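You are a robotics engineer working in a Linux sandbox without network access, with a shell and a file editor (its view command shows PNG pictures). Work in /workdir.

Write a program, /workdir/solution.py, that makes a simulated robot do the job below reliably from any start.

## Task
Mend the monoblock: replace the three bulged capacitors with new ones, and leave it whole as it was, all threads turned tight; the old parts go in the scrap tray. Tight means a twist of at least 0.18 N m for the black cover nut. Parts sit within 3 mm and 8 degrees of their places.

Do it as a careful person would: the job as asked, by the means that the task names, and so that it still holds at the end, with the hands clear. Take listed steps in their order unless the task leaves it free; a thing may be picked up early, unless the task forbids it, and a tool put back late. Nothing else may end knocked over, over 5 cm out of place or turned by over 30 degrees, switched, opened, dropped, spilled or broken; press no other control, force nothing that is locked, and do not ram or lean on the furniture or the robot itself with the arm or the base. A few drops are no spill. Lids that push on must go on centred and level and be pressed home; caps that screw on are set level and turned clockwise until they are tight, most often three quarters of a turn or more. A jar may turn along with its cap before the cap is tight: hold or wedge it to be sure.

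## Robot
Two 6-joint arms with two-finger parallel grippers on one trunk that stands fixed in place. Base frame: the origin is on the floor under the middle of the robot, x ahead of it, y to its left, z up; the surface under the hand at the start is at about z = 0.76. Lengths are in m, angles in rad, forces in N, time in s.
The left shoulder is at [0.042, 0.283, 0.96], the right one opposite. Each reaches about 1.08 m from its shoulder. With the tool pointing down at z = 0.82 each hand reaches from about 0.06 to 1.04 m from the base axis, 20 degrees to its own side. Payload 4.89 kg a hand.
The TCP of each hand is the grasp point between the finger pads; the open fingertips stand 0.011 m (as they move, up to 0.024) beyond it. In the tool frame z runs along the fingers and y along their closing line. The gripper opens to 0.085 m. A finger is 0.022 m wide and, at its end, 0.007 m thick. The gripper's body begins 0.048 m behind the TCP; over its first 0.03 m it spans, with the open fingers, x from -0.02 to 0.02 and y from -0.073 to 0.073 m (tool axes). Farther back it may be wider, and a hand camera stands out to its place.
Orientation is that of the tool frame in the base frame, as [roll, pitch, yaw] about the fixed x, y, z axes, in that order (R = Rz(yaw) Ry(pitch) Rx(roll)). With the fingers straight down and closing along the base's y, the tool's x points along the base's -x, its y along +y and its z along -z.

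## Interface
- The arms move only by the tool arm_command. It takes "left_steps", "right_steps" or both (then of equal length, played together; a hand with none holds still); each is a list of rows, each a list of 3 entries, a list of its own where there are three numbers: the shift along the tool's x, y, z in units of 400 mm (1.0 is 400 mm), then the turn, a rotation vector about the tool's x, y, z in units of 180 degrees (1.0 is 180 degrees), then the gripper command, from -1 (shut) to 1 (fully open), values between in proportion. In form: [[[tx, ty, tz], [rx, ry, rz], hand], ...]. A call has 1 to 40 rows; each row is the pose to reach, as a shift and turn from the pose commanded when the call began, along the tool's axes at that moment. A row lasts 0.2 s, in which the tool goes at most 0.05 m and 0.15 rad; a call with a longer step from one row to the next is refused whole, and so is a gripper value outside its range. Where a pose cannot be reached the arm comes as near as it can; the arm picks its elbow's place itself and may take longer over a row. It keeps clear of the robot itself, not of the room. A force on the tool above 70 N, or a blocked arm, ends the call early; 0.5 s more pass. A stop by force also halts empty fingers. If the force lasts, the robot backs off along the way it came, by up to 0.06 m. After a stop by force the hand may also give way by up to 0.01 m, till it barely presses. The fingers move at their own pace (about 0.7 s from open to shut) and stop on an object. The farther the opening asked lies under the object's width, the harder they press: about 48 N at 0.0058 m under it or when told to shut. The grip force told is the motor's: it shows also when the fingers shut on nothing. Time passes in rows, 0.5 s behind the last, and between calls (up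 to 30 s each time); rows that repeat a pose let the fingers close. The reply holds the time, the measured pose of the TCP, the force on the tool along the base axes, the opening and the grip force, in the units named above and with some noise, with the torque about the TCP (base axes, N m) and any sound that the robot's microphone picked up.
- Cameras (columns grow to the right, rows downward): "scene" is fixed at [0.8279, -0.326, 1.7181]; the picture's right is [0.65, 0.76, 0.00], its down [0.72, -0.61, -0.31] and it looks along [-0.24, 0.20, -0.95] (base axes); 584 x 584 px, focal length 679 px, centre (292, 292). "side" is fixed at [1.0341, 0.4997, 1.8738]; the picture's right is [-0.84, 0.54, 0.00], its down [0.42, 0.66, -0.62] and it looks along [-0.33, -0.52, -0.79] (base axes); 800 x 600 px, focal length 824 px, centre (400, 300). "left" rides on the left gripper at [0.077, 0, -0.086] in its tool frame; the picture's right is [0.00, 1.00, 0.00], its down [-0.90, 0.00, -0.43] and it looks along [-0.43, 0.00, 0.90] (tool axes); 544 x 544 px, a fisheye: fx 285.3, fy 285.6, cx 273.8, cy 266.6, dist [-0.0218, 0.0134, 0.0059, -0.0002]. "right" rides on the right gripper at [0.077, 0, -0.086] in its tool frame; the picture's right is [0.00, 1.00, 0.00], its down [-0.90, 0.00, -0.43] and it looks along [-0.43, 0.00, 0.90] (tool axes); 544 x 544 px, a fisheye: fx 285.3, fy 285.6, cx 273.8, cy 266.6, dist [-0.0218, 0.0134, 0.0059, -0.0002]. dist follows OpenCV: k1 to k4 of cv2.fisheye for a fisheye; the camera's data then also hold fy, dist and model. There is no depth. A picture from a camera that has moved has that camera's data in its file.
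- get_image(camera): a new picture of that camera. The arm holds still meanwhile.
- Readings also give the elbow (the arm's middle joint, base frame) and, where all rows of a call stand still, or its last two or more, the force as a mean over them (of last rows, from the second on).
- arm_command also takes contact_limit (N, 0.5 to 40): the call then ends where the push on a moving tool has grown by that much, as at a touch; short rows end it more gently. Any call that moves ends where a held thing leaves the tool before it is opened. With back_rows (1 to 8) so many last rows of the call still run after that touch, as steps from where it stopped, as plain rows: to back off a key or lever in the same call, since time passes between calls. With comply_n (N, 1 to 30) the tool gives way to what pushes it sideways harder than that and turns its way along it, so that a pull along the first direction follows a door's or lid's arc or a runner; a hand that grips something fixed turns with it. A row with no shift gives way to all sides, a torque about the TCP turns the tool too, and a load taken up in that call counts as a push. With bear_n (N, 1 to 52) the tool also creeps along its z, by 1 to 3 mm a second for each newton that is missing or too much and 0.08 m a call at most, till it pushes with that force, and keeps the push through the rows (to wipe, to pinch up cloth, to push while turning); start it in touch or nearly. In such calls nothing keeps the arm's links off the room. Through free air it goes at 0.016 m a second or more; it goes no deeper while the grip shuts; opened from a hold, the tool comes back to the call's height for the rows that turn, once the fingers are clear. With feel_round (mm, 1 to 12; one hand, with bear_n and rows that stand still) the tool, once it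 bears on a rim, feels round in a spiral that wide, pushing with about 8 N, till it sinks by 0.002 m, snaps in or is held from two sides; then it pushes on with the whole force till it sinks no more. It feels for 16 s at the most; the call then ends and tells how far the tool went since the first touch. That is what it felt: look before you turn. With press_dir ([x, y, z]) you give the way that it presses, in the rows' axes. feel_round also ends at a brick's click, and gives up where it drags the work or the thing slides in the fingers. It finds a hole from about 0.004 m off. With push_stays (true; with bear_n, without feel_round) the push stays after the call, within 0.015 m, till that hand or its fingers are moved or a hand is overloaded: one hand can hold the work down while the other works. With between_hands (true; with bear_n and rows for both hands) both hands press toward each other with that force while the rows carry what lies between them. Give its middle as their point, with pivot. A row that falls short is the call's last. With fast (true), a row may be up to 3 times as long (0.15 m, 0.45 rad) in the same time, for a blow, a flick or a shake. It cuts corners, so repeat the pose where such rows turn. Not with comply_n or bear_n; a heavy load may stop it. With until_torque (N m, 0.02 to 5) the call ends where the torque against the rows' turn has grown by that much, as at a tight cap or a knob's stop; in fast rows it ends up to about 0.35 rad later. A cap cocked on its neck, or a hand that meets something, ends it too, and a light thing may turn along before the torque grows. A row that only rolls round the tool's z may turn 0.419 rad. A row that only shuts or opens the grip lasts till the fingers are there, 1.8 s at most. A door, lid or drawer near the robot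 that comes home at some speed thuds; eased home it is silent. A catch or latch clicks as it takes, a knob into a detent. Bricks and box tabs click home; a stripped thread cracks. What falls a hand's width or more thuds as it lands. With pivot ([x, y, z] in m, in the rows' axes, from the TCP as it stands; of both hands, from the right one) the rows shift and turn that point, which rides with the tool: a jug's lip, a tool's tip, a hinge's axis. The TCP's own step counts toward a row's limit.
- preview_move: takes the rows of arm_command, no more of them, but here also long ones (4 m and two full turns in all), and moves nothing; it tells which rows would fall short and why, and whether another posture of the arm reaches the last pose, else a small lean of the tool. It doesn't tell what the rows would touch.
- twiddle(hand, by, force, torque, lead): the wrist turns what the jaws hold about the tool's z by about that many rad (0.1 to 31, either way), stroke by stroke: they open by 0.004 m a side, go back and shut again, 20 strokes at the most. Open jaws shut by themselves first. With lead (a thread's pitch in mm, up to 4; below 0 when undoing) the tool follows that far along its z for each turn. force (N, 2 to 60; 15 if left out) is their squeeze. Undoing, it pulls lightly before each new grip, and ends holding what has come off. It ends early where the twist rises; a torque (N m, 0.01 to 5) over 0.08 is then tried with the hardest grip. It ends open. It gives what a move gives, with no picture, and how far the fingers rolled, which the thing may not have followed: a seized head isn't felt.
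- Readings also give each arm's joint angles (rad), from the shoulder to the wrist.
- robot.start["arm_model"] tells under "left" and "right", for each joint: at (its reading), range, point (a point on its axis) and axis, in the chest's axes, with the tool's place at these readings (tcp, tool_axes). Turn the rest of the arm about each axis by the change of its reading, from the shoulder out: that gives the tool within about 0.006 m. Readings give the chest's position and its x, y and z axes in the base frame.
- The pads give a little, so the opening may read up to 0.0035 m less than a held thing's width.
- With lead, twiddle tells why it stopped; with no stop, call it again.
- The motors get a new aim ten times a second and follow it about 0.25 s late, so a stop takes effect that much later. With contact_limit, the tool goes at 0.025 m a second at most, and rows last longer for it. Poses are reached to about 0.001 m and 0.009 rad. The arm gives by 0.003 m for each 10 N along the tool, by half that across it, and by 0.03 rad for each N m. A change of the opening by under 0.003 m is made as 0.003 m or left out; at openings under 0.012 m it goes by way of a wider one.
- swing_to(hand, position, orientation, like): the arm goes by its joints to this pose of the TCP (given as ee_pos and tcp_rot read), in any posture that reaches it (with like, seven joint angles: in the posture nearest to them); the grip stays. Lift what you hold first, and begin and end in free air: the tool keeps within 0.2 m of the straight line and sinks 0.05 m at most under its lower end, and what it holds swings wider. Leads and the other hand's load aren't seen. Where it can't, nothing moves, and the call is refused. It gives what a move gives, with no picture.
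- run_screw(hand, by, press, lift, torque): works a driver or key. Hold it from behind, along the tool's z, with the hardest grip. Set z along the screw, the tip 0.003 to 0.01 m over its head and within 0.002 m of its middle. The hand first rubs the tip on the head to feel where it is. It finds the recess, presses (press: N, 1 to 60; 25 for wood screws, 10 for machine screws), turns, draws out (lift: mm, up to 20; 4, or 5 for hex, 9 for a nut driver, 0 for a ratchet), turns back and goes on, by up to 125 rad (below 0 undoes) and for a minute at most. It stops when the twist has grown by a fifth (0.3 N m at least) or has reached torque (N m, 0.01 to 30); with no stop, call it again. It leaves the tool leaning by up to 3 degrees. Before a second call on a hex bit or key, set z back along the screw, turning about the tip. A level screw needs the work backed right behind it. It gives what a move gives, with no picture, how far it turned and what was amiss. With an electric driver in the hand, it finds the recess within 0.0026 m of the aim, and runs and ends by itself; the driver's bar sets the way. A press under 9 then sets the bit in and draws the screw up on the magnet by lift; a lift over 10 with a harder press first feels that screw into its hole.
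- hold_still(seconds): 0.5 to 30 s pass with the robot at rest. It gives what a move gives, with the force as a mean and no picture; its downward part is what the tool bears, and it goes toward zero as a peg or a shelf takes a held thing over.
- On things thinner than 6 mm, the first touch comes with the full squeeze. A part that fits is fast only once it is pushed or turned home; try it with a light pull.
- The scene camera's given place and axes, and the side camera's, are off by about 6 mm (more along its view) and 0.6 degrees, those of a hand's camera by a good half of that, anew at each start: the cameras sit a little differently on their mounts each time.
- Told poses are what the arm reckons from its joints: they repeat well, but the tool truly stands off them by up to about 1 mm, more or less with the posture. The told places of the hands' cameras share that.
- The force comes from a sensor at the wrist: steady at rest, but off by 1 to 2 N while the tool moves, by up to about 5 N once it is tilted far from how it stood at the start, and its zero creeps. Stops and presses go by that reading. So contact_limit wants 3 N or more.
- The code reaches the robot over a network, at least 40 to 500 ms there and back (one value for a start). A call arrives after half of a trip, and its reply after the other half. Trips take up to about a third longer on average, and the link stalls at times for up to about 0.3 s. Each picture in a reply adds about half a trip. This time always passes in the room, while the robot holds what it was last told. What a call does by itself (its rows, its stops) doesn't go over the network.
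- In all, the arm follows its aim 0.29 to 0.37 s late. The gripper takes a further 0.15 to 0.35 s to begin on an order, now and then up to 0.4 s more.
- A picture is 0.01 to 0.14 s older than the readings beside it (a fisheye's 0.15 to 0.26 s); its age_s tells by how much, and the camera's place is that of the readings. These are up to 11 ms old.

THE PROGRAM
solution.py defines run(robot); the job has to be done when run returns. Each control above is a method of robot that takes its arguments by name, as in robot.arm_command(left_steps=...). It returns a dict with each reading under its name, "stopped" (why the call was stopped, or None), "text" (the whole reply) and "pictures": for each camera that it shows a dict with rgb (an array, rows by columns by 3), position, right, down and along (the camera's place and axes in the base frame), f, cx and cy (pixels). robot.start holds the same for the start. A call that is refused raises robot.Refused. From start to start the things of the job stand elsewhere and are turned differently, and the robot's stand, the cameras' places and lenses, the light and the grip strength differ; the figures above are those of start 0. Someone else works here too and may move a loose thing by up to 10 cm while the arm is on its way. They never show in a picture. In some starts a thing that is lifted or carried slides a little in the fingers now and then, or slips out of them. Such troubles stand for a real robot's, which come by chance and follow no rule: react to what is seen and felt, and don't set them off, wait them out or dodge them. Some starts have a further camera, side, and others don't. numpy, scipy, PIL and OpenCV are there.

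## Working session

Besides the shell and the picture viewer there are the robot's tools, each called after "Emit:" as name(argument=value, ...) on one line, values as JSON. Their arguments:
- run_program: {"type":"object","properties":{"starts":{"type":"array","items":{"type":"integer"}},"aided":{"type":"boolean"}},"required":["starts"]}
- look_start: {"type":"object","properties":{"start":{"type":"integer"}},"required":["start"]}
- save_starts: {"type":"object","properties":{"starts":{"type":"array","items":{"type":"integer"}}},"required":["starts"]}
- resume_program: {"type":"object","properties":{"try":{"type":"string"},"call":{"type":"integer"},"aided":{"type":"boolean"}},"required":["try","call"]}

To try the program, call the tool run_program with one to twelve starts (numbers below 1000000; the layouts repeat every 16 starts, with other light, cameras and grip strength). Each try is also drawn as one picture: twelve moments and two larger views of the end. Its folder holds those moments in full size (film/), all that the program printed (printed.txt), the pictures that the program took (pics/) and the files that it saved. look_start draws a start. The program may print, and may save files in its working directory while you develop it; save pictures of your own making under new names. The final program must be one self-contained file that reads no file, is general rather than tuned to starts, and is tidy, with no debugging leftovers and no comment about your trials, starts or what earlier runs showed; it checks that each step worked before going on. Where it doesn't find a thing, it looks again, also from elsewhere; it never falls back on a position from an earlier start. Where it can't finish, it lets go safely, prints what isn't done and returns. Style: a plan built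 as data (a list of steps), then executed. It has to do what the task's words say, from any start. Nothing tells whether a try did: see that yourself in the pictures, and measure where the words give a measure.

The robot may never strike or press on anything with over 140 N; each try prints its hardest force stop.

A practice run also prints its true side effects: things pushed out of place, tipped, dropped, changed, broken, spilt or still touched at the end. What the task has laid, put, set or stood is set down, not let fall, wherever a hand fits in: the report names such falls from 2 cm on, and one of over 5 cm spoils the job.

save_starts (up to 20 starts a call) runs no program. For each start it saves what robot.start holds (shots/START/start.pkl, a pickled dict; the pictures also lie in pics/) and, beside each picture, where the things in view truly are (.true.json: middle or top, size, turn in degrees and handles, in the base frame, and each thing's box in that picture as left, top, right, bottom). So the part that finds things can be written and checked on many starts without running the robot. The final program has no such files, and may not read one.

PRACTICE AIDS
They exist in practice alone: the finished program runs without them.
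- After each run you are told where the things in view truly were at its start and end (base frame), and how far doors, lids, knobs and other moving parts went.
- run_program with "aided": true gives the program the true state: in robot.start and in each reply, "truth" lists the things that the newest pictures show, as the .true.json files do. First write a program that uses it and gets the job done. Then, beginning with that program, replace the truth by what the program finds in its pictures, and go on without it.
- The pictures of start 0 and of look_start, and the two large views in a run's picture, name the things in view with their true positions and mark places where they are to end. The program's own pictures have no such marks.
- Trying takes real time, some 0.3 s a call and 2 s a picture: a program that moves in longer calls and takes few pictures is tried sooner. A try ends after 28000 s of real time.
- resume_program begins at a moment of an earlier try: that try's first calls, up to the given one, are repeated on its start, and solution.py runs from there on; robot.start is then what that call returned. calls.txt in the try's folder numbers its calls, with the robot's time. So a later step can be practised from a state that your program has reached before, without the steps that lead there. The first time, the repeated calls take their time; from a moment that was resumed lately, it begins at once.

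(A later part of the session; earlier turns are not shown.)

```bash
cd /workdir && cat dev/d_space.py dev/dbg.py; cat tmp/mk_all.sh tmp/t9.py
```

```text
# ---------------------------------------------------------------- room to move

def block(frame, half_x, half_y, top, x=0.0, y=0.0, rounding=0.0):
    """An upright solid on the bench, given in a frame: place, heading, half sizes, corner radius, top."""
    place = carry(frame, (x, y, top))
    return vec(place[:2], yaw_of(frame), half_x, half_y, rounding, place[2])


def outline_distance(solid, points):
    x, y, yaw, half_x, half_y, rounding, _ = solid
    dx, dy = points[..., 0] - x, points[..., 1] - y
    u = np.abs(dx * np.cos(yaw) + dy * np.sin(yaw)) - half_x + rounding
    v = np.abs(dy * np.cos(yaw) - dx * np.sin(yaw)) - half_y + rounding
    return corner_distance(u, v) - rounding


def corner_distance(u, v):
    return np.hypot(np.maximum(u, 0), np.maximum(v, 0)) + np.minimum(np.maximum(u, v), 0)


class Room:
    """What stands on the bench: the known things, and outlines of the clutter behind them at a few heights."""

    FAR = 0.03

    def __init__(self, bench, things):
        self.bench, self.things = bench, things
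        self.chart, self.clutter, self.bare = None, [], []

    def solids(self, skip=()):
        return [solid for thing in self.things if thing.frame is not None and thing not in skip for solid in thing.solids()]

    def floor(self, point, skip=()):
        """The height of the highest broad surface under a point."""
        return max([self.bench] + [s[6] for s in self.solids(skip) if min(s[3:5]) > 0.014 and outline_distance(s, point) < 0])

    def in_sight(self, view, point, skip=()):
        line = np.linspace(point + UP * 0.008, view.eye, 30)[1:]
        hidden = any(((outline_distance(s, line) < 0) & (line[:, 2] < s[6])).any() for s in self.solids(skip) if min(s[3:5]) > 0.03)
        return bool(view.sample(view.usable, point[None])[0]) and not hidden

    def map(self, views, board, caps):
        """Whatever is neither wood nor board is clutter, up to where some view sees past it."""
        self.chart = chart = Chart(board.frame[:3, 3] + [0.06, 0, 0], (0.28, 0.62), 0.002)
        cells = chart.plane(0)
        off_board = outline_distance(board.solids()[0], cells)
        behind = (off_board > 0.002) & (cells[..., 0] > board.frame[0, 3] - 0.1)
        off_caps = np.min([outline_distance(cap.solids()[0], cells) for cap in caps] + [np.ones(chart.shape)], 0)

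        def distance(mask):
            return (ndimage.distance_transform_edt(~mask) - ndimage.distance_transform_edt(mask) - 0.5 + mask) * chart.cell

        def covered(colours, height):
            shown, seen = chart.votes(views, colours, self.bench + height)
            return shown < np.minimum(1.2, 0.45 * seen + 0.01)

        def without_specks(mask):
            patches = ndimage.label(ndimage.binary_opening(mask, np.ones((2, 2))))[0]
            return (patches > 0) & (np.bincount(patches.ravel())[patches] > 60)

        self.clutter = [(self.bench + top, distance(without_specks(covered(["wood", "teal"], section) & behind & (off_caps > spare))))
                        for section, top, spare in ((0.009, 0.018, 0.002), (0.027, 0.033, 0.014), (0.045, 0.05, 0.02))]
        beside = (off_board > 0) & (np.abs(cells[..., 0] - board.frame[0, 3]) < 0.115)
        grounds = ((["teal", "white"], BOARD_HEIGHT, off_board < 0), (["teal"], BOARD_HEIGHT, off_board < 0), (["wood"], 0, beside))
        self.bare = [(self.bench + height, colours, distance(ndimage.binary_opening(covered(colours, height) | ~area, np.ones((3, 3)))))
                     for colours, height, area in grounds]

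    def gaps(self, points, radii, skip=()):
        """How far each ball is from the nearest thing, up to FAR."""
        flat, radii = points.reshape(-1, 3), np.broadcast_to(radii, points.shape[:-1]).reshape(-1)
        low = flat[:, 2] - radii
        gap = np.minimum(low - self.bench, self.FAR)
        for solid in self.solids(skip):
            k = np.flatnonzero(low < solid[6] + self.FAR)
            k = k[np.abs(flat[k, :2] - solid[:2]).max(1) < np.hypot(*solid[3:5]) + radii[k] + self.FAR]
            gap[k] = np.minimum(gap[k], corner_distance(outline_distance(solid, flat[k]), flat[k, 2] - solid[6]) - radii[k])
        for top, distance in self.clutter:
            k = np.flatnonzero(low < top + self.FAR)
            gap[k] = np.minimum(gap[k], corner_distance(self.chart.read(distance, flat[k]), flat[k, 2] - top) - radii[k])
        return gap.reshape(points.shape[:-1])

    def clearance(self, tools, balls, skip=()):
        """The least gap of a set of balls at each tool pose."""
        return self.gaps(carry(np.asarray(tools), balls[:, :3]), balls[:, 3], skip).min(-1)

    def arm_clearance(self, chain, tools):
        joints = chain.links(chain.joints(tools)[0])[1]
        return self.gaps(joints, 0.07).min(-1)

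    def leeway(self, hand, tools, opening, skip=(), lift=0.03):
        """The least gap of the gripper at each pose and on the way in; -1 where the arm cannot work there."""
        tools = np.asarray(tools).reshape(-1, 4, 4)
        way = np.stack([backed(tools, by) for by in (0, 0.012, 0.026, HOVER)] + [pose(UP * lift) @ tools])
        good = hand.chain.joints(way)[1].min(0) > 0.002
        good[good] = self.arm_clearance(hand.chain, tools[good]) > 0.004
        balls = np.vstack([finger_balls(opening), body_balls(opening) + [0, 0, 0, 0.003]])
        gap = np.full(len(tools), -1.0)
        gap[good] = self.clearance(way[:3, good], balls, skip).min(0)
        return gap

    def free_spots(self, rim, colour, turns, margin):
        """Frames on bare ground at which a thing with that rim and colour shows, and has a margin to everything else."""
        outline = np.unique(np.vstack([rim * [share, share, 0] for share in (1, 0.66, 0.33, 0)]).round(4), axis=0)
        spots = []
        for level, bare in ((level, bare) for level, colours, bare in self.bare if colour not in colours):
            places = self.chart.place(np.argwhere(bare[::5, ::5] > np.abs(outline).max(0)[:2].min() + 0.006) * 5, level)
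            frames = spread([flat_pose(0, 0, 0, turn) for turn in turns], places)
            frames = frames[self.chart.read(bare, carry(frames, outline)).min(1, initial=1) > 0.006]
            for solid in self.solids():
                if solid[6] > level + 0.003:
                    frames = frames[outline_distance(solid, carry(frames, outline)).min(1, initial=1) > margin]
            spots.append(frames)
        return np.unique(np.concatenate(spots), axis=0)


def tip_depth(opening):
    """How far the fingertips stand beyond the TCP."""
    return np.sqrt(0.0575 ** 2 - (opening / 2 - 0.0057) ** 2) - 0.0335


def finger_balls(opening):
    half, tip = opening / 2, tip_depth(opening)
    one = np.vstack([grid(np.linspace(-0.01, 0.01, 5), [half + 0.001, half + 0.006], [tip - 0.001], [0.001]),
                     grid([-0.0075, 0, 0.0075], [half + 0.0035], tip - np.arange(0.006, 0.037, 0.0075), [0.0035]),
                     grid([-0.0025, 0.0025], [half + 0.009], tip - vec(0.013, 0.02, 0.027, 0.034), [0.0048])])
    return np.vstack([one, one * [1, -1, 1, 1]])


def body_balls(opening):
    half, tip = opening / 2, tip_depth(opening)
    knuckle, heel = vec(half + 0.005, tip - 0.043), vec(half + 0.022, tip - 0.05)
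    outer = vec(min(0.056 + 0.33 * half, 0.062), -0.064 - 0.58 * half)
    links = [(0.007, (knuckle + heel) / 2)] + [(0.007, p) for p in np.linspace(heel, outer, 5)]
    links += [(0.012, p) for p in np.linspace(knuckle, (0.0127, -0.083), 4)]
    one = np.array([(side * x, y, z, 0.0075) for x, (y, z) in links for side in (-1, 1)])
    rim = heading(np.arange(12) * np.pi / 6) * 0.03 - UP * 0.113
    camera = carry(pose((0.0825, 0, -0.101), spin([0, -0.445, 0])), grid(*[[-0.007, 0.007]] * 3))
    return np.vstack([one, one * [1, -1, 1, 1],
                      grid([0], [-0.022, 0, 0.022], [-0.07, -0.09], [0.02]),
                      np.c_[rim, np.full(12, 0.009)], grid([0], [0], [-0.14, -0.17, -0.2], [0.041]),
                      grid([-0.049, -0.035], [-0.011, 0.011], [-0.092, -0.104, -0.116], [0.0075]),
                      np.c_[camera, np.full(8, 0.008)], [(0.048, 0, -0.12, 0.008), (0.063, 0, -0.113, 0.008)]])


def tool_balls(opening):
    return np.vstack([finger_balls(opening), body_balls(opening)])


def arm_balls(hand, tool, opening):
    """Balls in the base frame around a gripper and its wrist."""
    balls = tool_balls(opening)[::2] + [0, 0, 0, 0.003]
    joints = hand.chain.links(hand.chain.joints(tool)[0])[1]
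    return np.vstack([np.c_[carry(tool, balls[:, :3]), balls[:, 3]], np.c_[joints, np.full(4, 0.06)]])


def ball_gap(a, b):
    return (cdist(a[:, :3], b[:, :3]) - a[:, 3:] - b[:, 3]).min()


def route(room, hand, goal, other_arm, margin=0.014):
    """The lowest clear way to a pose: up, across, down. Near its ends it may be as tight as they are."""
    chain, start, balls = hand.chain, hand.aim, hand.balls()
    ends = np.array([start[:3, 3], goal[:3, 3]])
    tight = np.minimum(room.clearance([start, goal], balls) - 0.001, margin)
    for level in ends[:, 2].min() + np.arange(0, 0.24, 0.012):
        a, b = (shifted(t, UP * max(0, level - t[2, 3])) for t in (start, goal))
        path, legs = [start], []
        for leg, poses in enumerate((straight(start, a, 0.03), chain.swing(a, b), straight(b, goal, 0.03))):
            for t in poses:
                t = goal if np.allclose(t, goal) else chain.within_reach(t, 0.003)
                path += straight(path[-1], t, 0.048, 0.147) if not np.allclose(t, path[-1], atol=1e-5) else []
            path += path[-1:] if len(path) > len(legs) + 1 else []
            legs += [leg] * (len(path) - len(legs) - 1)
        if not legs:
            return [goal]
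        tools, legs = map(np.array, zip(*[(t, leg) for a, b, leg in zip(path, path[1:], legs) for t in straight(a, b, 0.008, 0.05)]))
        across = (np.maximum(tight, 0) + 0.005 + 0.3 * cdist(tools[:, :2, 3], ends[:, :2])).min(1).clip(None, margin)
        if ((chain.joints(tools)[1] > 0).all() and (room.arm_clearance(chain, tools) > 0).all()
                and (room.clearance(tools, balls) >= np.choose(legs, [tight[0], across, tight[1]])).all()
                and all(ball_gap(arm_balls(hand, t, hand.opening), other_arm) > 0.004 for t in path[1:])):
            return path[1:]
    raise Trouble("there is no clear way for the arm")


import pickle, time, traceback, builtins, io, copyreg
np.set_printoptions(precision=4, suppress=True, linewidth=200)
LOG = open('log.txt', 'w', buffering=1)
def log(*a, **k): builtins.print(*a, file=LOG, **k)
def print(*a): log('!!', *a); builtins.print(*a)
_call = Link.call
TRUTH = [[]]
COUNT = [0]
T0 = time.time()
def _logged(self, name, **a):
    r = _call(self, name, **a)
    COUNT[0] += 1
    if COUNT[0] > 1450: raise RuntimeError('too long')
    if r.get('truth'): TRUTH[0] = r['truth']
    if name == 'get_image':
        d = dict(r); d['read'] = {k: v for k, v in self.last.items() if k not in ('pictures', 'truth', 'arm_model')}
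        d['pictures'] = {c: dict(p, rgb=None) for c, p in r['pictures'].items()}
        d['jpg'] = cv2.imencode('.png', np.asarray(r['pictures'][a['camera']]['rgb']))[1]
        job = JOB[0]
        if job:
            d['mount'] = {h.side: h.mount for h in job.hands}
            d['frames'] = [(t.name, t.frame) for t in job.room.things]
            d['hold'] = {h.side: (h.held.name, h.hold) for h in job.hands if h.held}
        pickle.dump(d, open('v%04d.pkl' % COUNT[0], 'wb'))
        log('   [%d] pic %s' % (COUNT[0], a['camera']))
    else:
        s = a.get('hand') or ('left' if 'left_steps' in a else 'right')
        extra = [l[:170] for l in r['text'].split('\n') if not l.startswith(('stops so far', 'left_', 'right_', 't:', 'chest', 'right joints', 'left joints'))]
        opt = {k: v for k, v in a.items() if not k.endswith('steps') and k not in ('hand', 'press_dir')}
        log('   [%d] %.1f %s n%d' % (COUNT[0], r['t'], s[0].upper(), len(a.get(s + '_steps', []))), *['%.4f' % x for x in r[s + '_ee_pos']], 'y%.3f' % wrap(r[s + '_tcp_rot'][2] + np.pi), 'F', *r[s + '_force'], 'Tz', r[s + '_ft_torque'][2],
            'w', r[s + '_grip_width'], r[s + '_grip_force'], opt or '', extra or '')
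    return r
Link.call = _logged
JOB = [None]
def show(x):
    if isinstance(x, np.ndarray) and x.shape == (4, 4): return '<%.4f %.4f %.4f y%.1f z%s>' % (*x[:3, 3], np.degrees(yaw_of(x)), x[:3, 2].round(2))
    if isinstance(x, Thing): return x.name + (show(x.frame) if x.frame is not None else '')
    if isinstance(x, Hand): return x.side
    if isinstance(x, View): return 'view'
    if isinstance(x, (list, tuple)): return '(' + ' '.join(show(y) for y in x[:4]) + ')'
    if isinstance(x, (float, np.floating)): return '%.4f' % x
    if isinstance(x, np.ndarray): return str(x) if x.size < 5 else 'arr%d' % len(x)
    return 'fn' if callable(x) else str(x)
def traced(cls, *names):
    for n in names:
        if hasattr(cls, n):
            def make(f, n=n):
                def g(self, *a, **k):
                    t0 = time.process_time()
                    r = f(self, *a, **k)
                    log('  ', n, *[show(x) for x in a if not isinstance(x, (list, View))][:3], '->', show(r) if n != 'locate' else '', ('cpu %.1f' % (time.process_time() - t0)) if n == 'choose' else 'm%.2f' % LAST[0] if n == 'sight' else '')
                    return r
                return g
            setattr(cls, n, make(getattr(cls, n)))
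traced(Worker, 'locate', 'choose', 'lower', 'sight', 'set_down')
traced(Job, 'nut_work', 'examine', 'stand', 'tighten')
traced(Hand, 'holds_fast')
traced(Cap, 'read_stripe')
traced(Chassis, 'socket')
traced(Tray, 'contents')
_fit = fit
LAST = [0]
def fit(*a, **k):
    r = _fit(*a, **k); LAST[0] = r[1]; return r
_ch = Worker.check_hold
def _ch2(self, hand):
    old = hand.hold.copy(); r = _ch(self, hand)
    log('   hold', hand.held.name, 'match %.2f' % LAST[0], 'shift', ((hand.hold - old)[:3, 3] * 1000).round(2), 'turn', np.degrees(turn_between(old, hand.hold)).round(2)); return r
Worker.check_hold = _ch2
class _P(pickle.Pickler):
    def persistent_id(self, o):
        if isinstance(o, Link): return 'link'
        if isinstance(o, type) and globals().get(o.__name__) is o: return o.__name__
        if isinstance(o, Prism): return None
_carry_out = carry_out
STEP = [0]
def carry_out(job, name, *a):
    JOB[0] = job
    log('== step', STEP[0], name, 'call', COUNT[0], 'wall %d' % (time.time() - T0))
    for v in job.views: v.layers = {}
    views = job.views
    job.views = []
    for v in views:
        w = View.__new__(View); w.__dict__ = dict(v.__dict__, rgb=cv2.imencode('.png', v.rgb.astype(np.uint8))[1]); job.views.append(w)
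    with open('state%02d.pkl' % STEP[0], 'wb') as f: _P(f).dump((COUNT[0], job))
    job.views = views
    STEP[0] += 1
    if STEP[0] > STOP: return False
    try:
        if FLIPS and STEP[0] == 5: flip_test(job)
        return _carry_out(job, name, *a)
    except Exception:
        log(traceback.format_exc()); builtins.print(traceback.format_exc()[-600:]); return False
def restore(data, link):
    class U(pickle.Unpickler):
        def persistent_load(self, i): return link if i == 'link' else globals()[i]
    n, job = U(io.BytesIO(data)).load()
    for v in job.views: v.rgb = cv2.imdecode(v.rgb, 1).astype(np.float32)
    return n, job
RESUME, STOP = None, 99
DROP = 0; FLIPS = False
def flip_test(job):
    global DROP
    keep, DROP = DROP, 0
    for k, nut in enumerate(job.nuts):
        try:
            for quarter in range(k + 1):
                job.locate(job.nearest(nut.middle()), nut)
                g, c = nut.grasps()
                sel = (np.abs(c - 0.6) < 1e-6) if quarter == 0 else c == 3
                way = job.choose([job.nearest(nut.middle())], nut, g[sel], c[sel]); job.pick(nut, *way); hand = way[0]
                frames = job.room.free_spots(nut.balls()[:, :3], 'black', np.arange(4) * QUARTER, 0.025)
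                rest = on_its_side(0.012, 0, hand.hold) @ pose(-UP * Nut.HEAD) if quarter == 0 else pose(-UP * 0.0048) @ Nut.FLIP
                ok = job.set_down(hand, frames @ rest, np.linalg.norm(frames[:, :3, 3] - hand.now[:3, 3], axis=1))
                log('!! FLIPPED', k, quarter, ok, show(nut)); nut.fallen = True
        except Trouble as e: log('!! flip test', e); job.let_go()
        nut.drop(shifted(nut.frame, UP * 0.05))
        log('!! RIGHTED', _carry_out(job, 'right', job.clear_away, nut), show(nut))
    DROP = keep
_lift = Worker.lift
FUSE = [None]; DICE = [None]; DROPS = {}
def _lift2(self, hand, thing, *a, **k):
    if DICE[0] is None: DICE[0] = np.random.default_rng(int(abs(hand.link.robot.start['left_joint angles'][1]) * 1e4) + int(thing.frame[0, 3] * 1e5))
    FUSE[0] = int(DICE[0].integers(8, 24)) + max(0, 0 if thing.name != 'cover' else int(DICE[0].integers(0, 14))) if DICE[0].random() < DROP * 0.5 ** DROPS.get(thing.name, 0) else None
    return _lift(self, hand, thing, *a, **k)
Worker.lift = _lift2
_release = Worker.release
def _release2(self, *a):
    FUSE[0] = None
    return _release(self, *a)
Worker.release = _release2
def _dropping(self, name, **a):
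    key = 'left_steps' if 'left_steps' in a else 'right_steps'
    hand = JOB[0] and getattr(JOB[0], key[:-6])
    if name == 'arm_command' and FUSE[0] is not None and hand.held:
        rows = a[key]
        if FUSE[0] >= len(rows) or 'bear_n' in a or a.get('contact_limit') == 40: FUSE[0] = max(FUSE[0] - len(rows), 0)
        else:
            k, FUSE[0] = FUSE[0], None; DROPS[hand.held.name] = DROPS.get(hand.held.name, 0) + 1
            wide = (hand.held_width + 0.012) / 0.085 * 2 - 1
            rows = rows[:k] + [[r[0], r[1], wide] for r in rows[k:k + 3]]
            _logged(self, name, **{key: rows})
            r = _logged(self, name, **{key: [[[0, 0, 0], [0, 0, 0], -1]]})
            log('!! DROPPED', hand.held.name, show(hand.now @ hand.hold)); r['stopped'] = 'dropped'
            return r
    return _logged(self, name, **a)
Link.call = _dropping
def run(robot):
    if robot.start['t'] > 0:
        import glob
        best = []
        for f in [f for pattern in RESUME for f in glob.glob('/workdir/runs/' + pattern)]:
            n, job = restore(open(f, 'rb').read(), Link(robot))
            t = float([l for l in open(f[:-11] + 'calls.txt') if l.startswith('%d ' % n)][0].split()[1])
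            best.append((sum(np.linalg.norm(h.aim[:3, 3] - h.now[:3, 3]) for h in job.hands) + 0.001 * abs(t - robot.start['t']), f, n, job))
        off, f, COUNT[0], job = min(best, key=lambda b: b[0]); STEP[0] = int(f[-6:-4]); print('resumed', f[13:], '%.4f' % off)
    else: job = Job(robot)
    steps = plan(job)[STEP[0]:]
    while steps and carry_out(job, *steps[0]): steps.pop(0)
    print('LEFT', len(steps), 't', job.link.last['t'])
cd /workdir; (python3 tmp/mock.py 0 1 2 4 7 8 9 > tmp/m1.txt 2>&1 & python3 tmp/mock.py 3 10 11 12 13 14 15 > tmp/m2.txt 2>&1; wait); cat tmp/m1.txt tmp/m2.txt | uniq -c | cut -c5-200
import re,glob,sys
for run in sorted(glob.glob('/workdir/runs/02[01]_start*')+glob.glob('/workdir/runs/019_start*')):
    L=[l for l in open(run+'/log.txt') if re.match(r'\s+\[\d+\] [\d.]+ [LR] n',l)]
    out=[]
    for i,l in enumerate(L):
        p=l.split()
        if p[3]=='n11' and 'contact_limit\': 4.0' in l and float(p[p.index('w')+1])<0.002:
            a=L[i-2].split(); b=L[i-1].split()
            f=lambda q:[float(x) for x in q[q.index('F')+1:q.index('F')+4]]
            d=[round(y-x,1) for x,y in zip(f(a),f(b))]
            row=re.search(r'row (\d+)',l)
            out.append('%s %s d%s r%s'%(p[0],b[7],d,row and row.group(1)))
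    print(run[14:],' | '.join(out))
```

```bash
cd /workdir && cat dev/a_core.py dev/c_see.py; cat tmp/mock.py
```

```text
from itertools import combinations

import cv2
import numpy as np
from scipy import ndimage
from scipy.optimize import least_squares
from scipy.spatial.distance import cdist
from scipy.spatial.transform import Rotation

UP = np.array([0.0, 0.0, 1.0])
QUARTER = np.pi / 2
BOARD_HEIGHT = 0.012
HOVER = 0.04
GOOD_MATCH = 0.3


class Trouble(Exception):
    """A step did not work out."""


# ---------------------------------------------------------------- geometry

def vec(*parts):
    return np.hstack(parts).astype(float)


def unit(v):
    return v / (np.linalg.norm(v, axis=-1, keepdims=True) + 1e-12)


def wrap(angle, period=2 * np.pi):
    return (angle + period / 2) % period - period / 2


def heading(angle):
    return np.stack([np.cos(angle), np.sin(angle), np.zeros_like(angle)], -1)


def bearing(v):
    return np.arctan2(v[..., 1], v[..., 0])


def spin(rotvec):
    return Rotation.from_rotvec(rotvec).as_matrix()


def pose(place=(0, 0, 0), axes=np.eye(3)):
    t = np.eye(4)
    t[:3, :3], t[:3, 3] = axes, place
    return t


def flat_pose(x, y, z, yaw=0.0):
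    return pose((x, y, z), spin(UP * yaw))


def yaw_of(t):
    return float(bearing(t[:3, 0]))


def shifted(t, by):
    return pose(t[:3, 3] + by, t[:3, :3])


def backed(t, by):
    """A tool pose drawn back along the fingers; t may be a stack of poses."""
    return t @ pose((0, 0, -by))


def swivelled(t, centre, angle):
    """A pose turned about the upright line through a centre."""
    return pose(centre, spin(UP * angle)) @ pose(-np.asarray(centre)) @ t


def apart(a, b):
    return float(np.linalg.norm(a[:2, 3] - b[:2, 3]))


def carry(t, points):
    """Points of a frame in the frame around it; t may be a stack of poses."""
    points = np.asarray(points, float)
    if t.ndim == 2:
        return points @ t[:3, :3].T + t[:3, 3]
    return points @ np.swapaxes(t[..., :3, :3], -1, -2) + t[..., None, :3, 3]


def inverse(t):
    return pose(-t[:3, :3].T @ t[:3, 3], t[:3, :3].T)


def turn_between(a, b):
    return Rotation.from_matrix(b[:3, :3] @ a[:3, :3].T).as_rotvec()


def fingers_down(yaw=0.0, tilt=0.0, cant=0.0):
    """Tool axes. At yaw 0 the camera is on the robot's side; a tilt above 0 leans the wrist away from the
    camera's side, about the closing line; cant leans the closing line itself."""
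    return spin(UP * yaw) @ np.diag([-1.0, 1.0, -1.0]) @ spin([cant, 0, 0]) @ spin([0, tilt, 0])


def grid(*axes):
    return np.stack(np.meshgrid(*axes, indexing="ij"), -1).reshape(-1, len(axes)).astype(float)


def spread(frames, places):
    """Each of the frames shifted to each of the places."""
    frames = np.tile(frames, (len(places), 1, 1, 1))
    frames[..., :3, 3] += places[:, None]
    return frames.reshape(-1, 4, 4)


def straight(a, b, step=0.045, turn_step=0.14):
    """Poses along the straight way from a to b, without a."""
    shift, turn = b[:3, 3] - a[:3, 3], turn_between(a, b)
    n = int(max(1, np.ceil(np.linalg.norm(shift) / step - 1e-6), np.ceil(np.linalg.norm(turn) / turn_step - 1e-6)))
    return [pose(a[:3, 3] + shift * k / n, spin(turn * k / n) @ a[:3, :3]) for k in range(1, n + 1)]


class Chain:
    """Closed-form kinematics of one arm, with the lengths taken from the robot's own model."""

    def __init__(self, start, side):
        model = start["arm_model"][side]
        point, axis = np.array(model["point"]), np.array(model["axis"])
        across = axis[1]
        self.sign = float(np.sign(axis[0, 2]))
        self.base = point[0] + start["chest position"]
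        self.upper = np.linalg.norm(np.cross(point[3] - point[1], across))
        self.fore = np.linalg.norm(np.cross(point[4] - point[3], across))
        self.aside = (point[6] - point[0]) @ across
        self.wrist = abs((point[6] - point[5]) @ axis[5])
        self.hand = (model["tcp"] - point[5]) @ np.array(model["tool_axes"])[2]
        self.limits = np.delete(np.array(model["range"]), 2, 0)

    def joints(self, t):
        """Joint angles for tool poses (..., 4, 4), and the reach to spare in m (below 0: not reached)."""
        t = np.asarray(t)
        x, z = t[..., :3, 0], t[..., :3, 2]
        centre = t[..., :3, 3] - self.hand * z - self.base
        far = np.maximum(np.hypot(centre[..., 0], centre[..., 1]), 0.2)
        azimuth = bearing(centre) - np.arcsin(self.aside / far)
        out, across = heading(azimuth), heading(azimuth + QUARTER)
        bend = np.arcsin(np.clip(-self.sign * (z * across).sum(-1), -1, 1))
        pitch = np.arctan2(-(z * out).sum(-1), -z[..., 2])
        r = np.sqrt(far ** 2 - self.aside ** 2) - self.wrist * np.cos(pitch)
        h = centre[..., 2] + self.wrist * np.sin(pitch)
        span = np.hypot(r, h)
        elbow = np.arccos(np.clip((span ** 2 - self.upper ** 2 - self.fore ** 2) / (2 * self.upper * self.fore), -1, 1))
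        lift = np.arctan2(r, h) - np.arctan2(self.fore * np.sin(elbow), self.upper + self.fore * np.cos(elbow))
        x0 = UP * np.sin(pitch)[..., None] - out * np.cos(pitch)[..., None]
        roll = np.arctan2((x * np.cross(z, x0)).sum(-1), (x * x0).sum(-1))
        q = np.stack([self.sign * azimuth, lift, elbow, lift + elbow - pitch, bend + QUARTER, self.sign * roll], -1)
        inside = ((q > self.limits[:, 0] + 0.03) & (q < self.limits[:, 1] - 0.03)).all(-1) & (np.abs(bend) < 1.25)
        spare = self.upper + self.fore - span
        return q, np.where(inside, spare, np.minimum(spare, -0.01))

    def links(self, q):
        """The tool's axes, and the places of the elbow, two wrist joints and wrist centre, for joint angles."""
        turn, lift, elbow, wrist, bend, roll = np.moveaxis(q, -1, 0)[..., None]
        out, across = heading(self.sign * turn[..., 0]), heading(self.sign * turn[..., 0] + QUARTER)
        pitch = lift + elbow - wrist
        middle = self.base + self.upper * (out * np.sin(lift) + UP * np.cos(lift))
        first = middle + self.fore * (out * np.sin(lift + elbow) + UP * np.cos(lift + elbow))
        second = first + self.aside * across
        x0 = UP * np.sin(pitch) - out * np.cos(pitch)
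        z = self.sign * across * np.cos(bend) - (UP * np.cos(pitch) + out * np.sin(pitch)) * np.sin(bend)
        x = x0 * np.cos(roll) + np.cross(z, x0) * np.sin(self.sign * roll)
        return np.stack([x, np.cross(z, x), z], -1), np.stack([middle, first, second, second - self.wrist * x0], -2)

    def within_reach(self, t, spare=0.005):
        """The pose, drawn toward the shoulder as far as it takes."""
        for _ in range(3):
            lack = spare - self.joints(t)[1]
            if lack > 0:
                t = shifted(t, unit((self.base - t[:3, 3] + self.hand * t[:3, 2]) * [1, 1, 0]) * lack)
        return t

    def swing(self, a, b, step=0.045):
        """Poses from a to b, without a: the TCP goes straight, the wrist joints turn evenly."""
        qa, qb = self.joints(a)[0], self.joints(b)[0]
        fine = self.links(qa + (qb - qa) * np.linspace(0, 1, 17)[:, None])[0]
        turn = Rotation.from_matrix(fine[1:] @ fine[:-1].transpose(0, 2, 1)).magnitude().max() * 16
        n = int(np.ceil(max(np.linalg.norm(b[:3, 3] - a[:3, 3]) / step, turn / 0.135)))
        share = np.arange(1, n)[:, None] / max(n, 1)
        places = a[:3, 3] + (b[:3, 3] - a[:3, 3]) * share
        return [pose(p, r) for p, r in zip(places, self.links(qa + (qb - qa) * share)[0])] + [b]


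# ---------------------------------------------------------------- seeing

SHADES = {
    "red": lambda r, g, b: 2 * (r - g - np.abs(g - b)) / (r + 20),
    "green": lambda r, g, b: 2.5 * (g - np.maximum(r, b)) / (g + 20),
    "blue": lambda r, g, b: 2 * (b - np.maximum(3 * r - 2 * g, g)) / (b + 20),
    "yellow": lambda r, g, b: 1.5 * (g - b - 3 * np.abs(0.86 * r - g)) / (g + 20),
    "teal": lambda r, g, b: 2.5 * (np.minimum(g, b) - r - np.abs(g - b)) / (g + 20),
    "pink": lambda r, g, b: (np.minimum(r - g, 0.7 * b) - 2 * np.maximum(g - b, 0)) / 50,
    "brown": lambda r, g, b: 5 / (r + 20) * np.min(
        [0.9 * r - g, 2 * (g - b), 1.5 * g - 0.66 * r, 1.4 * b - 0.63 * g, 1.4 * r - 2.5 * g + 1.1 * b], axis=0),
    "wood": lambda r, g, b: np.minimum(1 - (np.abs(g - 0.7 * r) + np.maximum(b - 0.72 * g, 0)) / (0.22 * r + 2), (r - b - 12) / 30),
    "grey": lambda r, g, b: 1 - 2.4 * np.ptp([r, g, b], axis=0) / (np.max([r, g, b], axis=0) + 20),
    "black": lambda r, g, b: 1.25 - (np.ptp([r, g, b], axis=0) + 0.2 * g) / 40,
    "white": lambda r, g, b: np.min([r, g, b], axis=0) / 130 - 0.2,
}


def shade(view, name):
    """An image that is about 1 where a pixel has the named colour, and 0 or less where it has not."""
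    if name not in view.layers:
        view.layers[name] = SHADES[name](*cv2.split(view.rgb)).astype(np.float32)
    return view.layers[name]


class Prism:
    """A part of a thing's looks: a circle (one size) or rectangle (two half sizes) drawn out along z."""

    def __init__(self, colour, size, low, high=None, x=0.0, y=0.0, hole=False, count=40, sides=(0, 1, 2, 3)):
        self.colour, self.centre, self.sign = colour, vec(x, y, 0), -1 if hole else 1
        self.low, self.high = low, low if high is None else high
        self.radius = size if np.isscalar(size) else None
        if self.radius:
            self.normals = heading(np.arange(count) * 2 * np.pi / count)
            self.points = self.normals * size + self.centre
        else:
            half, points, normals = vec(size, 0), [], []
            for out in heading(np.array(sides) * QUARTER):
                along = np.cross(UP, out) * half
                n = max(4, round(count * np.abs(along).sum() / (2 * half.sum())))
                points += [out * half + along * share for share in np.linspace(-1, 1, n + 2)[1:-1]]
                normals += [out] * n
            self.points, self.normals = np.array(points) + self.centre, np.array(normals)

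    def contour(self, eye):
        """Points on the outline as it shows from the eye, and the way out of the colour at each."""
        facing = ((eye - self.points) * self.normals).sum(1) > 0
        points, ways = [], []
        for z, up in ((self.high, 1), (self.low, -1)):
            on = facing ^ (up * (eye[2] - z) > 0)
            rim, out = self.points[on] + UP * z, self.normals[on]
            way = unit(np.cross(rim - eye, np.cross(UP, out)))
            points.append(rim)
            ways.append(way * np.sign((way * (out + UP * up)).sum(1))[:, None])
        aside = (eye - self.centre) * [1, 1, 0]
        if self.radius and np.linalg.norm(aside) > 2 * self.radius:
            n = int(len(self.points) * (self.high - self.low) / (2 * np.pi * self.radius) * np.hypot(*unit(eye)[:2]))
            for side in (-1, 1):
                out = heading(bearing(aside) + side * np.arccos(self.radius / np.linalg.norm(aside)))
                points.append(self.centre + out * self.radius + UP * np.linspace(self.low, self.high, n + 2)[1:-1, None])
                ways.append(np.tile(out, (n, 1)))
        return np.vstack(points), self.sign * np.vstack(ways)


def edges(view, part, frame, width):
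    """Seeks a part's outline within width of where it should be. Rows: point, way, miss, pixel size, strength."""
    eye = carry(inverse(frame), view.eye)
    points, ways = part.contour(eye)
    pixel = np.linalg.norm(points - eye, axis=1) / view.focal[0]
    step, index = np.maximum(width, 3 * pixel) / 10, np.arange(-16, 17)
    lines = carry(frame, (points[:, None] + (step[:, None] * index)[..., None] * ways[:, None]).reshape(-1, 3))
    lines = lines.reshape(-1, len(index), 3)
    profile = view.sample(shade(view, part.colour), lines)
    usable = view.sample(view.usable, lines) > 0
    drop = -8 * ndimage.gaussian_filter1d(profile, 2.2, order=1)[:, 6:-6]
    inside = np.clip(2.5 * ndimage.gaussian_filter1d(profile, 1.5)[:, 1:-11], 0, 1)
    clear = ndimage.minimum_filter1d(usable, 9)[:, 6:-6]
    strength = np.clip(drop, 0, None) * inside * clear
    best = np.argmax(np.sqrt(strength) * (1 - 0.005 * index[6:-6] ** 2), 1)
    found = np.clip(2.5 * np.take_along_axis(strength, best[:, None], 1)[:, 0], 0, 1)
    slope = np.linalg.norm(ndimage.gaussian_filter1d(view.sample(view.rgb, lines), 2.2, 1, order=1), axis=2)[:, 6:-6]
    for _ in range(5):
        middle = np.clip(best, 1, 19)
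        around = np.take_along_axis(slope, middle[:, None] + [-1, 0, 1], 1)
        best = middle + np.argmax(around, 1) - 1
    bend = np.minimum(around @ [1, -2, 1], -1e-6)
    miss = (middle - 10 + np.clip(around @ [0.5, 0, -0.5] / bend, -1, 1)) * step
    return np.c_[points, ways, miss, pixel, found][clear[:, 10]]


def fit(views, parts, frame, slack, width=0.006, axes=None):
    """Moves a frame till the outlines of its parts lie on the pictures' edges. slack tells how far it may be off
    along and about the axes (its own if none are given). Returns it, and the share of the outlines that match."""
    stiff, moved = 1 / np.maximum(np.asarray(slack, float), 1e-6) ** 2, np.zeros(6)
    inner = np.eye(3) if axes is None else axes.T @ frame[:3, :3]
    for width in width * np.array([1, 0.8, 0.5, 0.3, 0.15, 0, 0]):
        rows = np.vstack([edges(view, part, frame, width) for view in views for part in parts] + [np.zeros((0, 9))])
        if len(rows) < 12:
            return frame, 0.0
        point, way, miss, pixel, found = rows[:, :3] @ inner.T, rows[:, 3:6] @ inner.T, *rows[:, 6:].T
        lever, move = np.c_[way, np.cross(point, way)], np.zeros(6)
        for scale in (2, 1, 0.7):
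            off = (miss - lever @ move) / (scale * np.maximum(pixel, width / 4))
            weight = found ** 2 / (1 + off ** 2) ** 2 / (2 * pixel) ** 2
            move = np.linalg.solve((lever.T * weight) @ lever + np.diag(stiff), lever.T @ (weight * miss) - stiff * moved)
        frame, moved = frame @ pose(move[:3] @ inner, spin(move[3:] @ inner)), moved + move
    return frame, float(np.mean(found * np.exp(-((miss - lever @ move) / (1.2 * pixel)) ** 2)))


class Chart:
    """A square grid over a part of the bench."""

    def __init__(self, centre, half, cell):
        self.cell, self.corner = cell, np.asarray(centre[:2]) - half
        self.shape = tuple(np.ceil(2 * np.broadcast_to(half, 2) / cell).astype(int))

    def place(self, cells, z):
        cells = np.asarray(cells)
        return np.concatenate([self.corner + cells * self.cell, np.full(cells.shape[:-1] + (1,), z)], -1)

    def plane(self, z):
        return self.place(np.moveaxis(np.indices(self.shape), 0, -1), z)

    def read(self, image, points):
        cells = np.moveaxis((points[..., :2] - self.corner) / self.cell, -1, 0)
        return ndimage.map_coordinates(image, cells, order=1, mode="nearest")

    def votes(self, views, colours, z):
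        """For each cell at that height: how many views show one of the colours there, and how many show the cell."""
        plane, shown, seen = self.plane(z), 0.0, 0.0
        for view in views:
            usable = view.sample(view.usable, plane)
            colour = view.sample(np.max([shade(view, name) for name in colours], 0), plane)
            shown, seen = shown + np.clip(2.5 * colour - 0.5, 0, 1) * usable, seen + usable.astype(float)
        return shown, seen


def candidates(views, part, level, centre, reach, count=3):
    """Frames on a level, within reach of a centre, at which the pictures have a patch like that part."""
    half = np.abs(part.points - part.centre).max(0)
    cell, rim = np.clip(half[:2].min() / 7, 0.0015, 0.007), min(0.6 * half[:2].min(), 0.015)
    chart, size = Chart(centre, np.add(reach, half.max()), cell), int((np.hypot(*half[:2]) + rim) / cell) + 1
    shown, seen = chart.votes(views, [part.colour], level + (part.low + 2 * part.high) / 3)
    evidence = shown / (seen + 0.5)
    offsets = (np.moveaxis(np.indices((2 * size + 1,) * 2), 0, -1) - size) * cell
    yaws = [0.0] if part.radius else np.arange(-QUARTER, QUARTER, 1.5 * cell / half.max())
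    score, turn = np.zeros(chart.shape), np.zeros(chart.shape)
    for yaw in yaws:
        away = outline_distance(block(flat_pose(0, 0, 0, yaw), *half[:2], 0, rounding=part.radius or 0), offsets)
        inside, around = away < 0, (away > cell) & (away < cell + rim)
        likeness = cv2.filter2D(evidence, -1, inside / inside.sum() - 0.8 * around / around.sum(), borderType=cv2.BORDER_CONSTANT)
        score, turn = np.maximum(score, likeness), np.where(likeness > score, yaw, turn)
    peaks = np.argwhere((score == ndimage.maximum_filter(score, int(2.4 * half[:2].min() / cell))) & (score > 0.08))
    peaks = sorted(map(tuple, peaks), key=lambda peak: -score[peak])[:count]
    return [flat_pose(*chart.place(peak, level), turn[peak]) for peak in peaks]


def landmarks(view, z):
    """Distinct spots of a picture laid flat on the bench: places, rays in the camera's axes, looks."""
    chart = Chart(view.eye + view.frame[:3, 2] * 0.08, 0.26, 0.0008)
    plane = chart.plane(z)
    flat = view.sample(view.rgb.mean(2).astype(np.uint8), plane)
    mask = cv2.erode(view.sample(view.usable, plane), np.ones((9, 9), np.uint8))
    spots, looks = cv2.SIFT_create(1500, contrastThreshold=0.012).detectAndCompute(flat, mask)
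    if len(spots) < 10:
        return None
    places = chart.place([spot.pt[::-1] for spot in spots], z)
    return places, unit((places - view.eye) @ view.frame[:3, :3]), looks, np.array([(s.angle, s.size) for s in spots])


def calibrate(views, z):
    """How a hand's camera truly sits on its mount, from spots seen in several pictures, and the bench's height."""
    found = [(view, marks) for view in views if (marks := landmarks(view, z))]
    pairs = []
    for k, (one, a) in enumerate(found):
        for other, b in found[:k]:
            near = cv2.BFMatcher().knnMatch(a[2], b[2], k=2)
            i, j = np.array([(m.queryIdx, m.trainIdx) for m, n in near if m.distance < 0.8 * n.distance], int).reshape(-1, 2).T
            good = ((np.linalg.norm(a[0][i] - b[0][j], axis=1) < 0.05) & (a[3][i, 1] < 12)
                    & (np.abs(wrap(a[3][i, 0] - b[3][j, 0], 360)) < 20))
            pairs.append((one.told, other.told, a[1][i[good]], b[1][j[good]]))
    if sum(len(pair[2]) for pair in pairs) < 80:
        raise Trouble("the hand's camera shows too little to be calibrated")

    def rays(x):
        mount = pose(x[:3], spin(x[3:]))
        for one, other, a, b in pairs:
            one, other = one @ mount, other @ mount
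            yield one[:3, 3], other[:3, 3] - one[:3, 3], a @ one[:3, :3].T, b @ other[:3, :3].T

    def misses(x):
        parts = [x[:3] * 100, x[3:] * 50]
        for _, base, a, b in rays(x):
            na, nb = np.cross(base, a), np.cross(base, b)
            parts.append(285 * (na * b).sum(1) / np.sqrt((na ** 2).sum(1) + (nb ** 2).sum(1)))
        return np.concatenate(parts)

    x = least_squares(misses, np.zeros(6), loss="soft_l1", f_scale=0.5, x_scale=1e-3).x
    x = least_squares(misses, x, loss="cauchy", f_scale=0.3, x_scale=1e-3).x
    heights = []
    for eye, base, a, b in rays(x):
        normal = np.cross(a, b)
        good = (np.linalg.norm(normal, axis=1) > 0.25) & (np.abs(unit(normal) @ base) < 0.0006)
        depth = (np.cross(base, b) * normal).sum(1) / ((normal ** 2).sum(1) + 1e-12)
        heights.append((eye[2] + a[:, 2] * depth)[good])
    levels = z + np.arange(-0.02, 0.02, 0.0001)
    above = np.concatenate(heights) - levels[:, None]
    support = sum(np.exp(-((above - step) / 0.0015) ** 2).sum(1) for step in (0, BOARD_HEIGHT))
    return pose(x[:3], spin(x[3:])), levels[np.argmax(support)]
exec(open('/workdir/tmp/env.py').read())
import io, builtins, traceback
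class Robot:
    class Refused(Exception): pass
    def __init__(self,s):
        self.start=pickle.load(open(f'/workdir/shots/{s}/start.pkl','rb')); self.r={k:v for k,v in self.start.items() if k not in('pictures','arm_model')}; self.calls=0
        self.chain={h:Chain(self.start,h) for h in('left','right')}; self.rows=0
    def arm_command(self,**a):
        h='left' if 'left_steps' in a else 'right'; r=self.r=dict(self.r); self.calls+=1
        t0=pose(r[h+'_ee_pos'],Rotation.from_euler('xyz',r[h+'_tcp_rot']).as_matrix()); prev=t0; r['text']=''; r['stopped']=None
        for sh,ro,g in a[h+'_steps']:
            t=t0@pose(np.array(sh)*0.4,spin(np.array(ro)*np.pi)); d=inverse(prev)@t; rv=Rotation.from_matrix(d[:3,:3]).as_rotvec(); self.rows+=1
            if np.linalg.norm(d[:3,3])>0.0501 or np.linalg.norm(rv)>(0.419 if np.abs(rv[:2]).max()<0.01 else 0.1501): raise self.Refused('step')
            if self.chain[h].joints(t)[1]<0: r['text']='out of reach'; builtins.print('   OUT OF REACH',t[:3,3],traceback.extract_stack()[-6].name,traceback.extract_stack()[-5].name)
            elif abs(self.chain[h].joints(t)[0][5]-self.chain[h].joints(prev)[0][5])>1: builtins.print('   ROLL JUMP',traceback.extract_stack()[-5].name)
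            prev=t
        r[h+'_ee_pos']=prev[:3,3].tolist(); r[h+'_tcp_rot']=Rotation.from_matrix(prev[:3,:3]).as_euler('xyz').tolist()
        w=(g+1)/2*0.085; r[h+'_grip_width']=max(w,self.stop.get(h,0))
        if w>self.stop.get(h,0): self.stop[h]=0
        r['t']+=0.2*len(a[h+'_steps'])+0.8
        return r
class Dummy:
    def __init__(self,tool): self.tool=tool; self.usable=np.ones(1)
    def hide_load(self,b): pass
def prepared(s):
    f=f'/workdir/tmp/prep{s}.pkl'
    if not os.path.exists(f):
        robot=Robot(s); job=Job(robot)
        if s in ALL:
            vs,T=survey(s); job.views=vs; room=job.room; room.bench=0.76
            C=[t for t in T if t['name']=='finned cover'][0]['centre']; middle=vec(C[:2],0.76)
            for thing,height,reach in [(job.cover,0.042,0.15),(job.board,0,0.2)]+[(t,0,(0.25,0.5)) for t in [job.tray]+job.foams]: assert thing.find(vs,room,middle+UP*height,reach)
            job.follow(job.cover); job.note_spares(vs)
        else: job=state(f'017_start{s}',2); room=job.room; room.map(job.views,job.board,job.loose)
        pickle.dump(dict(bench=room.bench,frames=[t.frame for t in room.things if t not in job.spares],spares=[c.frame for c in job.spares],maps=(room.chart.__dict__,room.clutter,room.bare)),open(f,'wb'))
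    d=pickle.load(open(f,'rb')); robot=Robot(s); robot.stop={}; job=Job(robot); room=job.room; room.bench=d['bench']
    for t,fr in zip(room.things,d['frames']): t.frame=fr
    for fr in d['spares']: job.spares.append(Cap('blue')); job.spares[-1].frame=fr
    room.things+=job.spares; room.chart=Chart.__new__(Chart); room.chart.__dict__=d['maps'][0]; room.clutter,room.bare=d['maps'][1:]
    return robot,job
def patch():
    Hand.look=lambda self: Dummy(self.now)
    Cap.refit=lambda self,views,frame,width=0: (frame,1.0); Bar.refit=lambda self,views,frame,*a: (frame,1.0)
    def locate(self,hand,thing,spot=None,rise=0.05,outside=()): return self.circle(hand,thing.middle() if spot is None else carry(thing.frame,spot),rise)
    Worker.locate=locate; Worker.sight=lambda self,thing,view: thing.frame; Worker.check_hold=lambda self,hand: hand.look()
    def pinch(self,w): self.link.robot.stop[self.side]=w; self.grip(max(w-0.007,0)); return True
    Hand.pinch=pinch
    def lower(self,hand,frame,clear=0.0): hand.slide(frame@inverse(hand.hold)); return 0.0
    Worker.lower=lower
    Hand.press=lambda self,f: (self.shift(-UP*0.012), VERB and builtins.print("     press",self.aim[:3,3].round(3),self.aim[:3,2].round(2))); Hand.feel_round=lambda *a: None
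    Hand.holds_fast=lambda self: self.held is not None
    g=globals(); g['fit']=lambda views,parts,frame,*a: (frame,1.0)
    Tray.contents=lambda self,views: np.tile(self.floor[:1],(self.filled+100,1))
    Chassis.socket=lambda self,views,y: shifted(Cap.upright(QUARTER),(ROW,y,CIRCUIT))
    Bar.find=lambda *a,**k: True
    Cap.read_ends=lambda *a: None; Room.map=lambda *a: None
    def stripe(self,views,frame):
        if not hasattr(self,'marked'): self.marked=1; return frame@flat_pose(0,0,0,RNG.uniform(-3.1,3.1))
        return frame
    Cap.read_stripe=stripe
    def hunt(self):
        for place in carry(self.board.frame, grid((0.15, -0.03), (0.24, 0.08, -0.08, -0.24), [0.03])): self.circle(self.nearest(place), place, 0.12)
    Job.hunt=hunt
    w=Job.wind
    def wind(self,hand,nut,angle,*a,**k): return w(self,hand,nut,angle,*a,**k) or ('until_torque' in k)
    Job.wind=wind
    Job.tighten=lambda self,hand,nut,free: setattr(nut,'frame',self.chassis.frame@nut.seat) or True
    for n in('pick','set_down','pull'):
        def mk(f,n=n):
            def h(self,*a,**k):
                r=f(self,*a,**k)
                if VERB and n=='set_down': builtins.print('     set',a[0].side,r,(a[0].aim@pose(UP*HOVER)@a[0].hold)[:3,3].round(3))
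                if VERB and n=='pick': builtins.print('     pick',a[0].name,a[1].side,(a[1].aim@a[1].hold)[:3,3].round(3),'z',a[1].aim[:3,2].round(2),a[3])
                return r
            return h
        setattr(Job,n,mk(getattr(Job,n)))
RNG=np.random.default_rng(1); VERB=int(os.environ.get('V',0))
if __name__=='__main__':
    jobs=[(int(s),*prepared(int(s))) for s in sys.argv[1:]]; patch()
    for s,robot,job in jobs:
        t0=time.time(); print('=== start',s,len(job.spares))
        for k,(name,action,*things) in list(enumerate(plan(job)))[2:]:
            for _ in range(3):
                try: action(*things); break
                except Trouble as e:
                    print('  step',k,name,':',e,[f.name for f in traceback.extract_tb(e.__traceback__)[1:]]); attempt('let go',job.let_go)
            else: break
        print('  done to',k,'calls',robot.calls,'t %.0f cpu %.0f'%(robot.r['t'],time.time()-t0))
```

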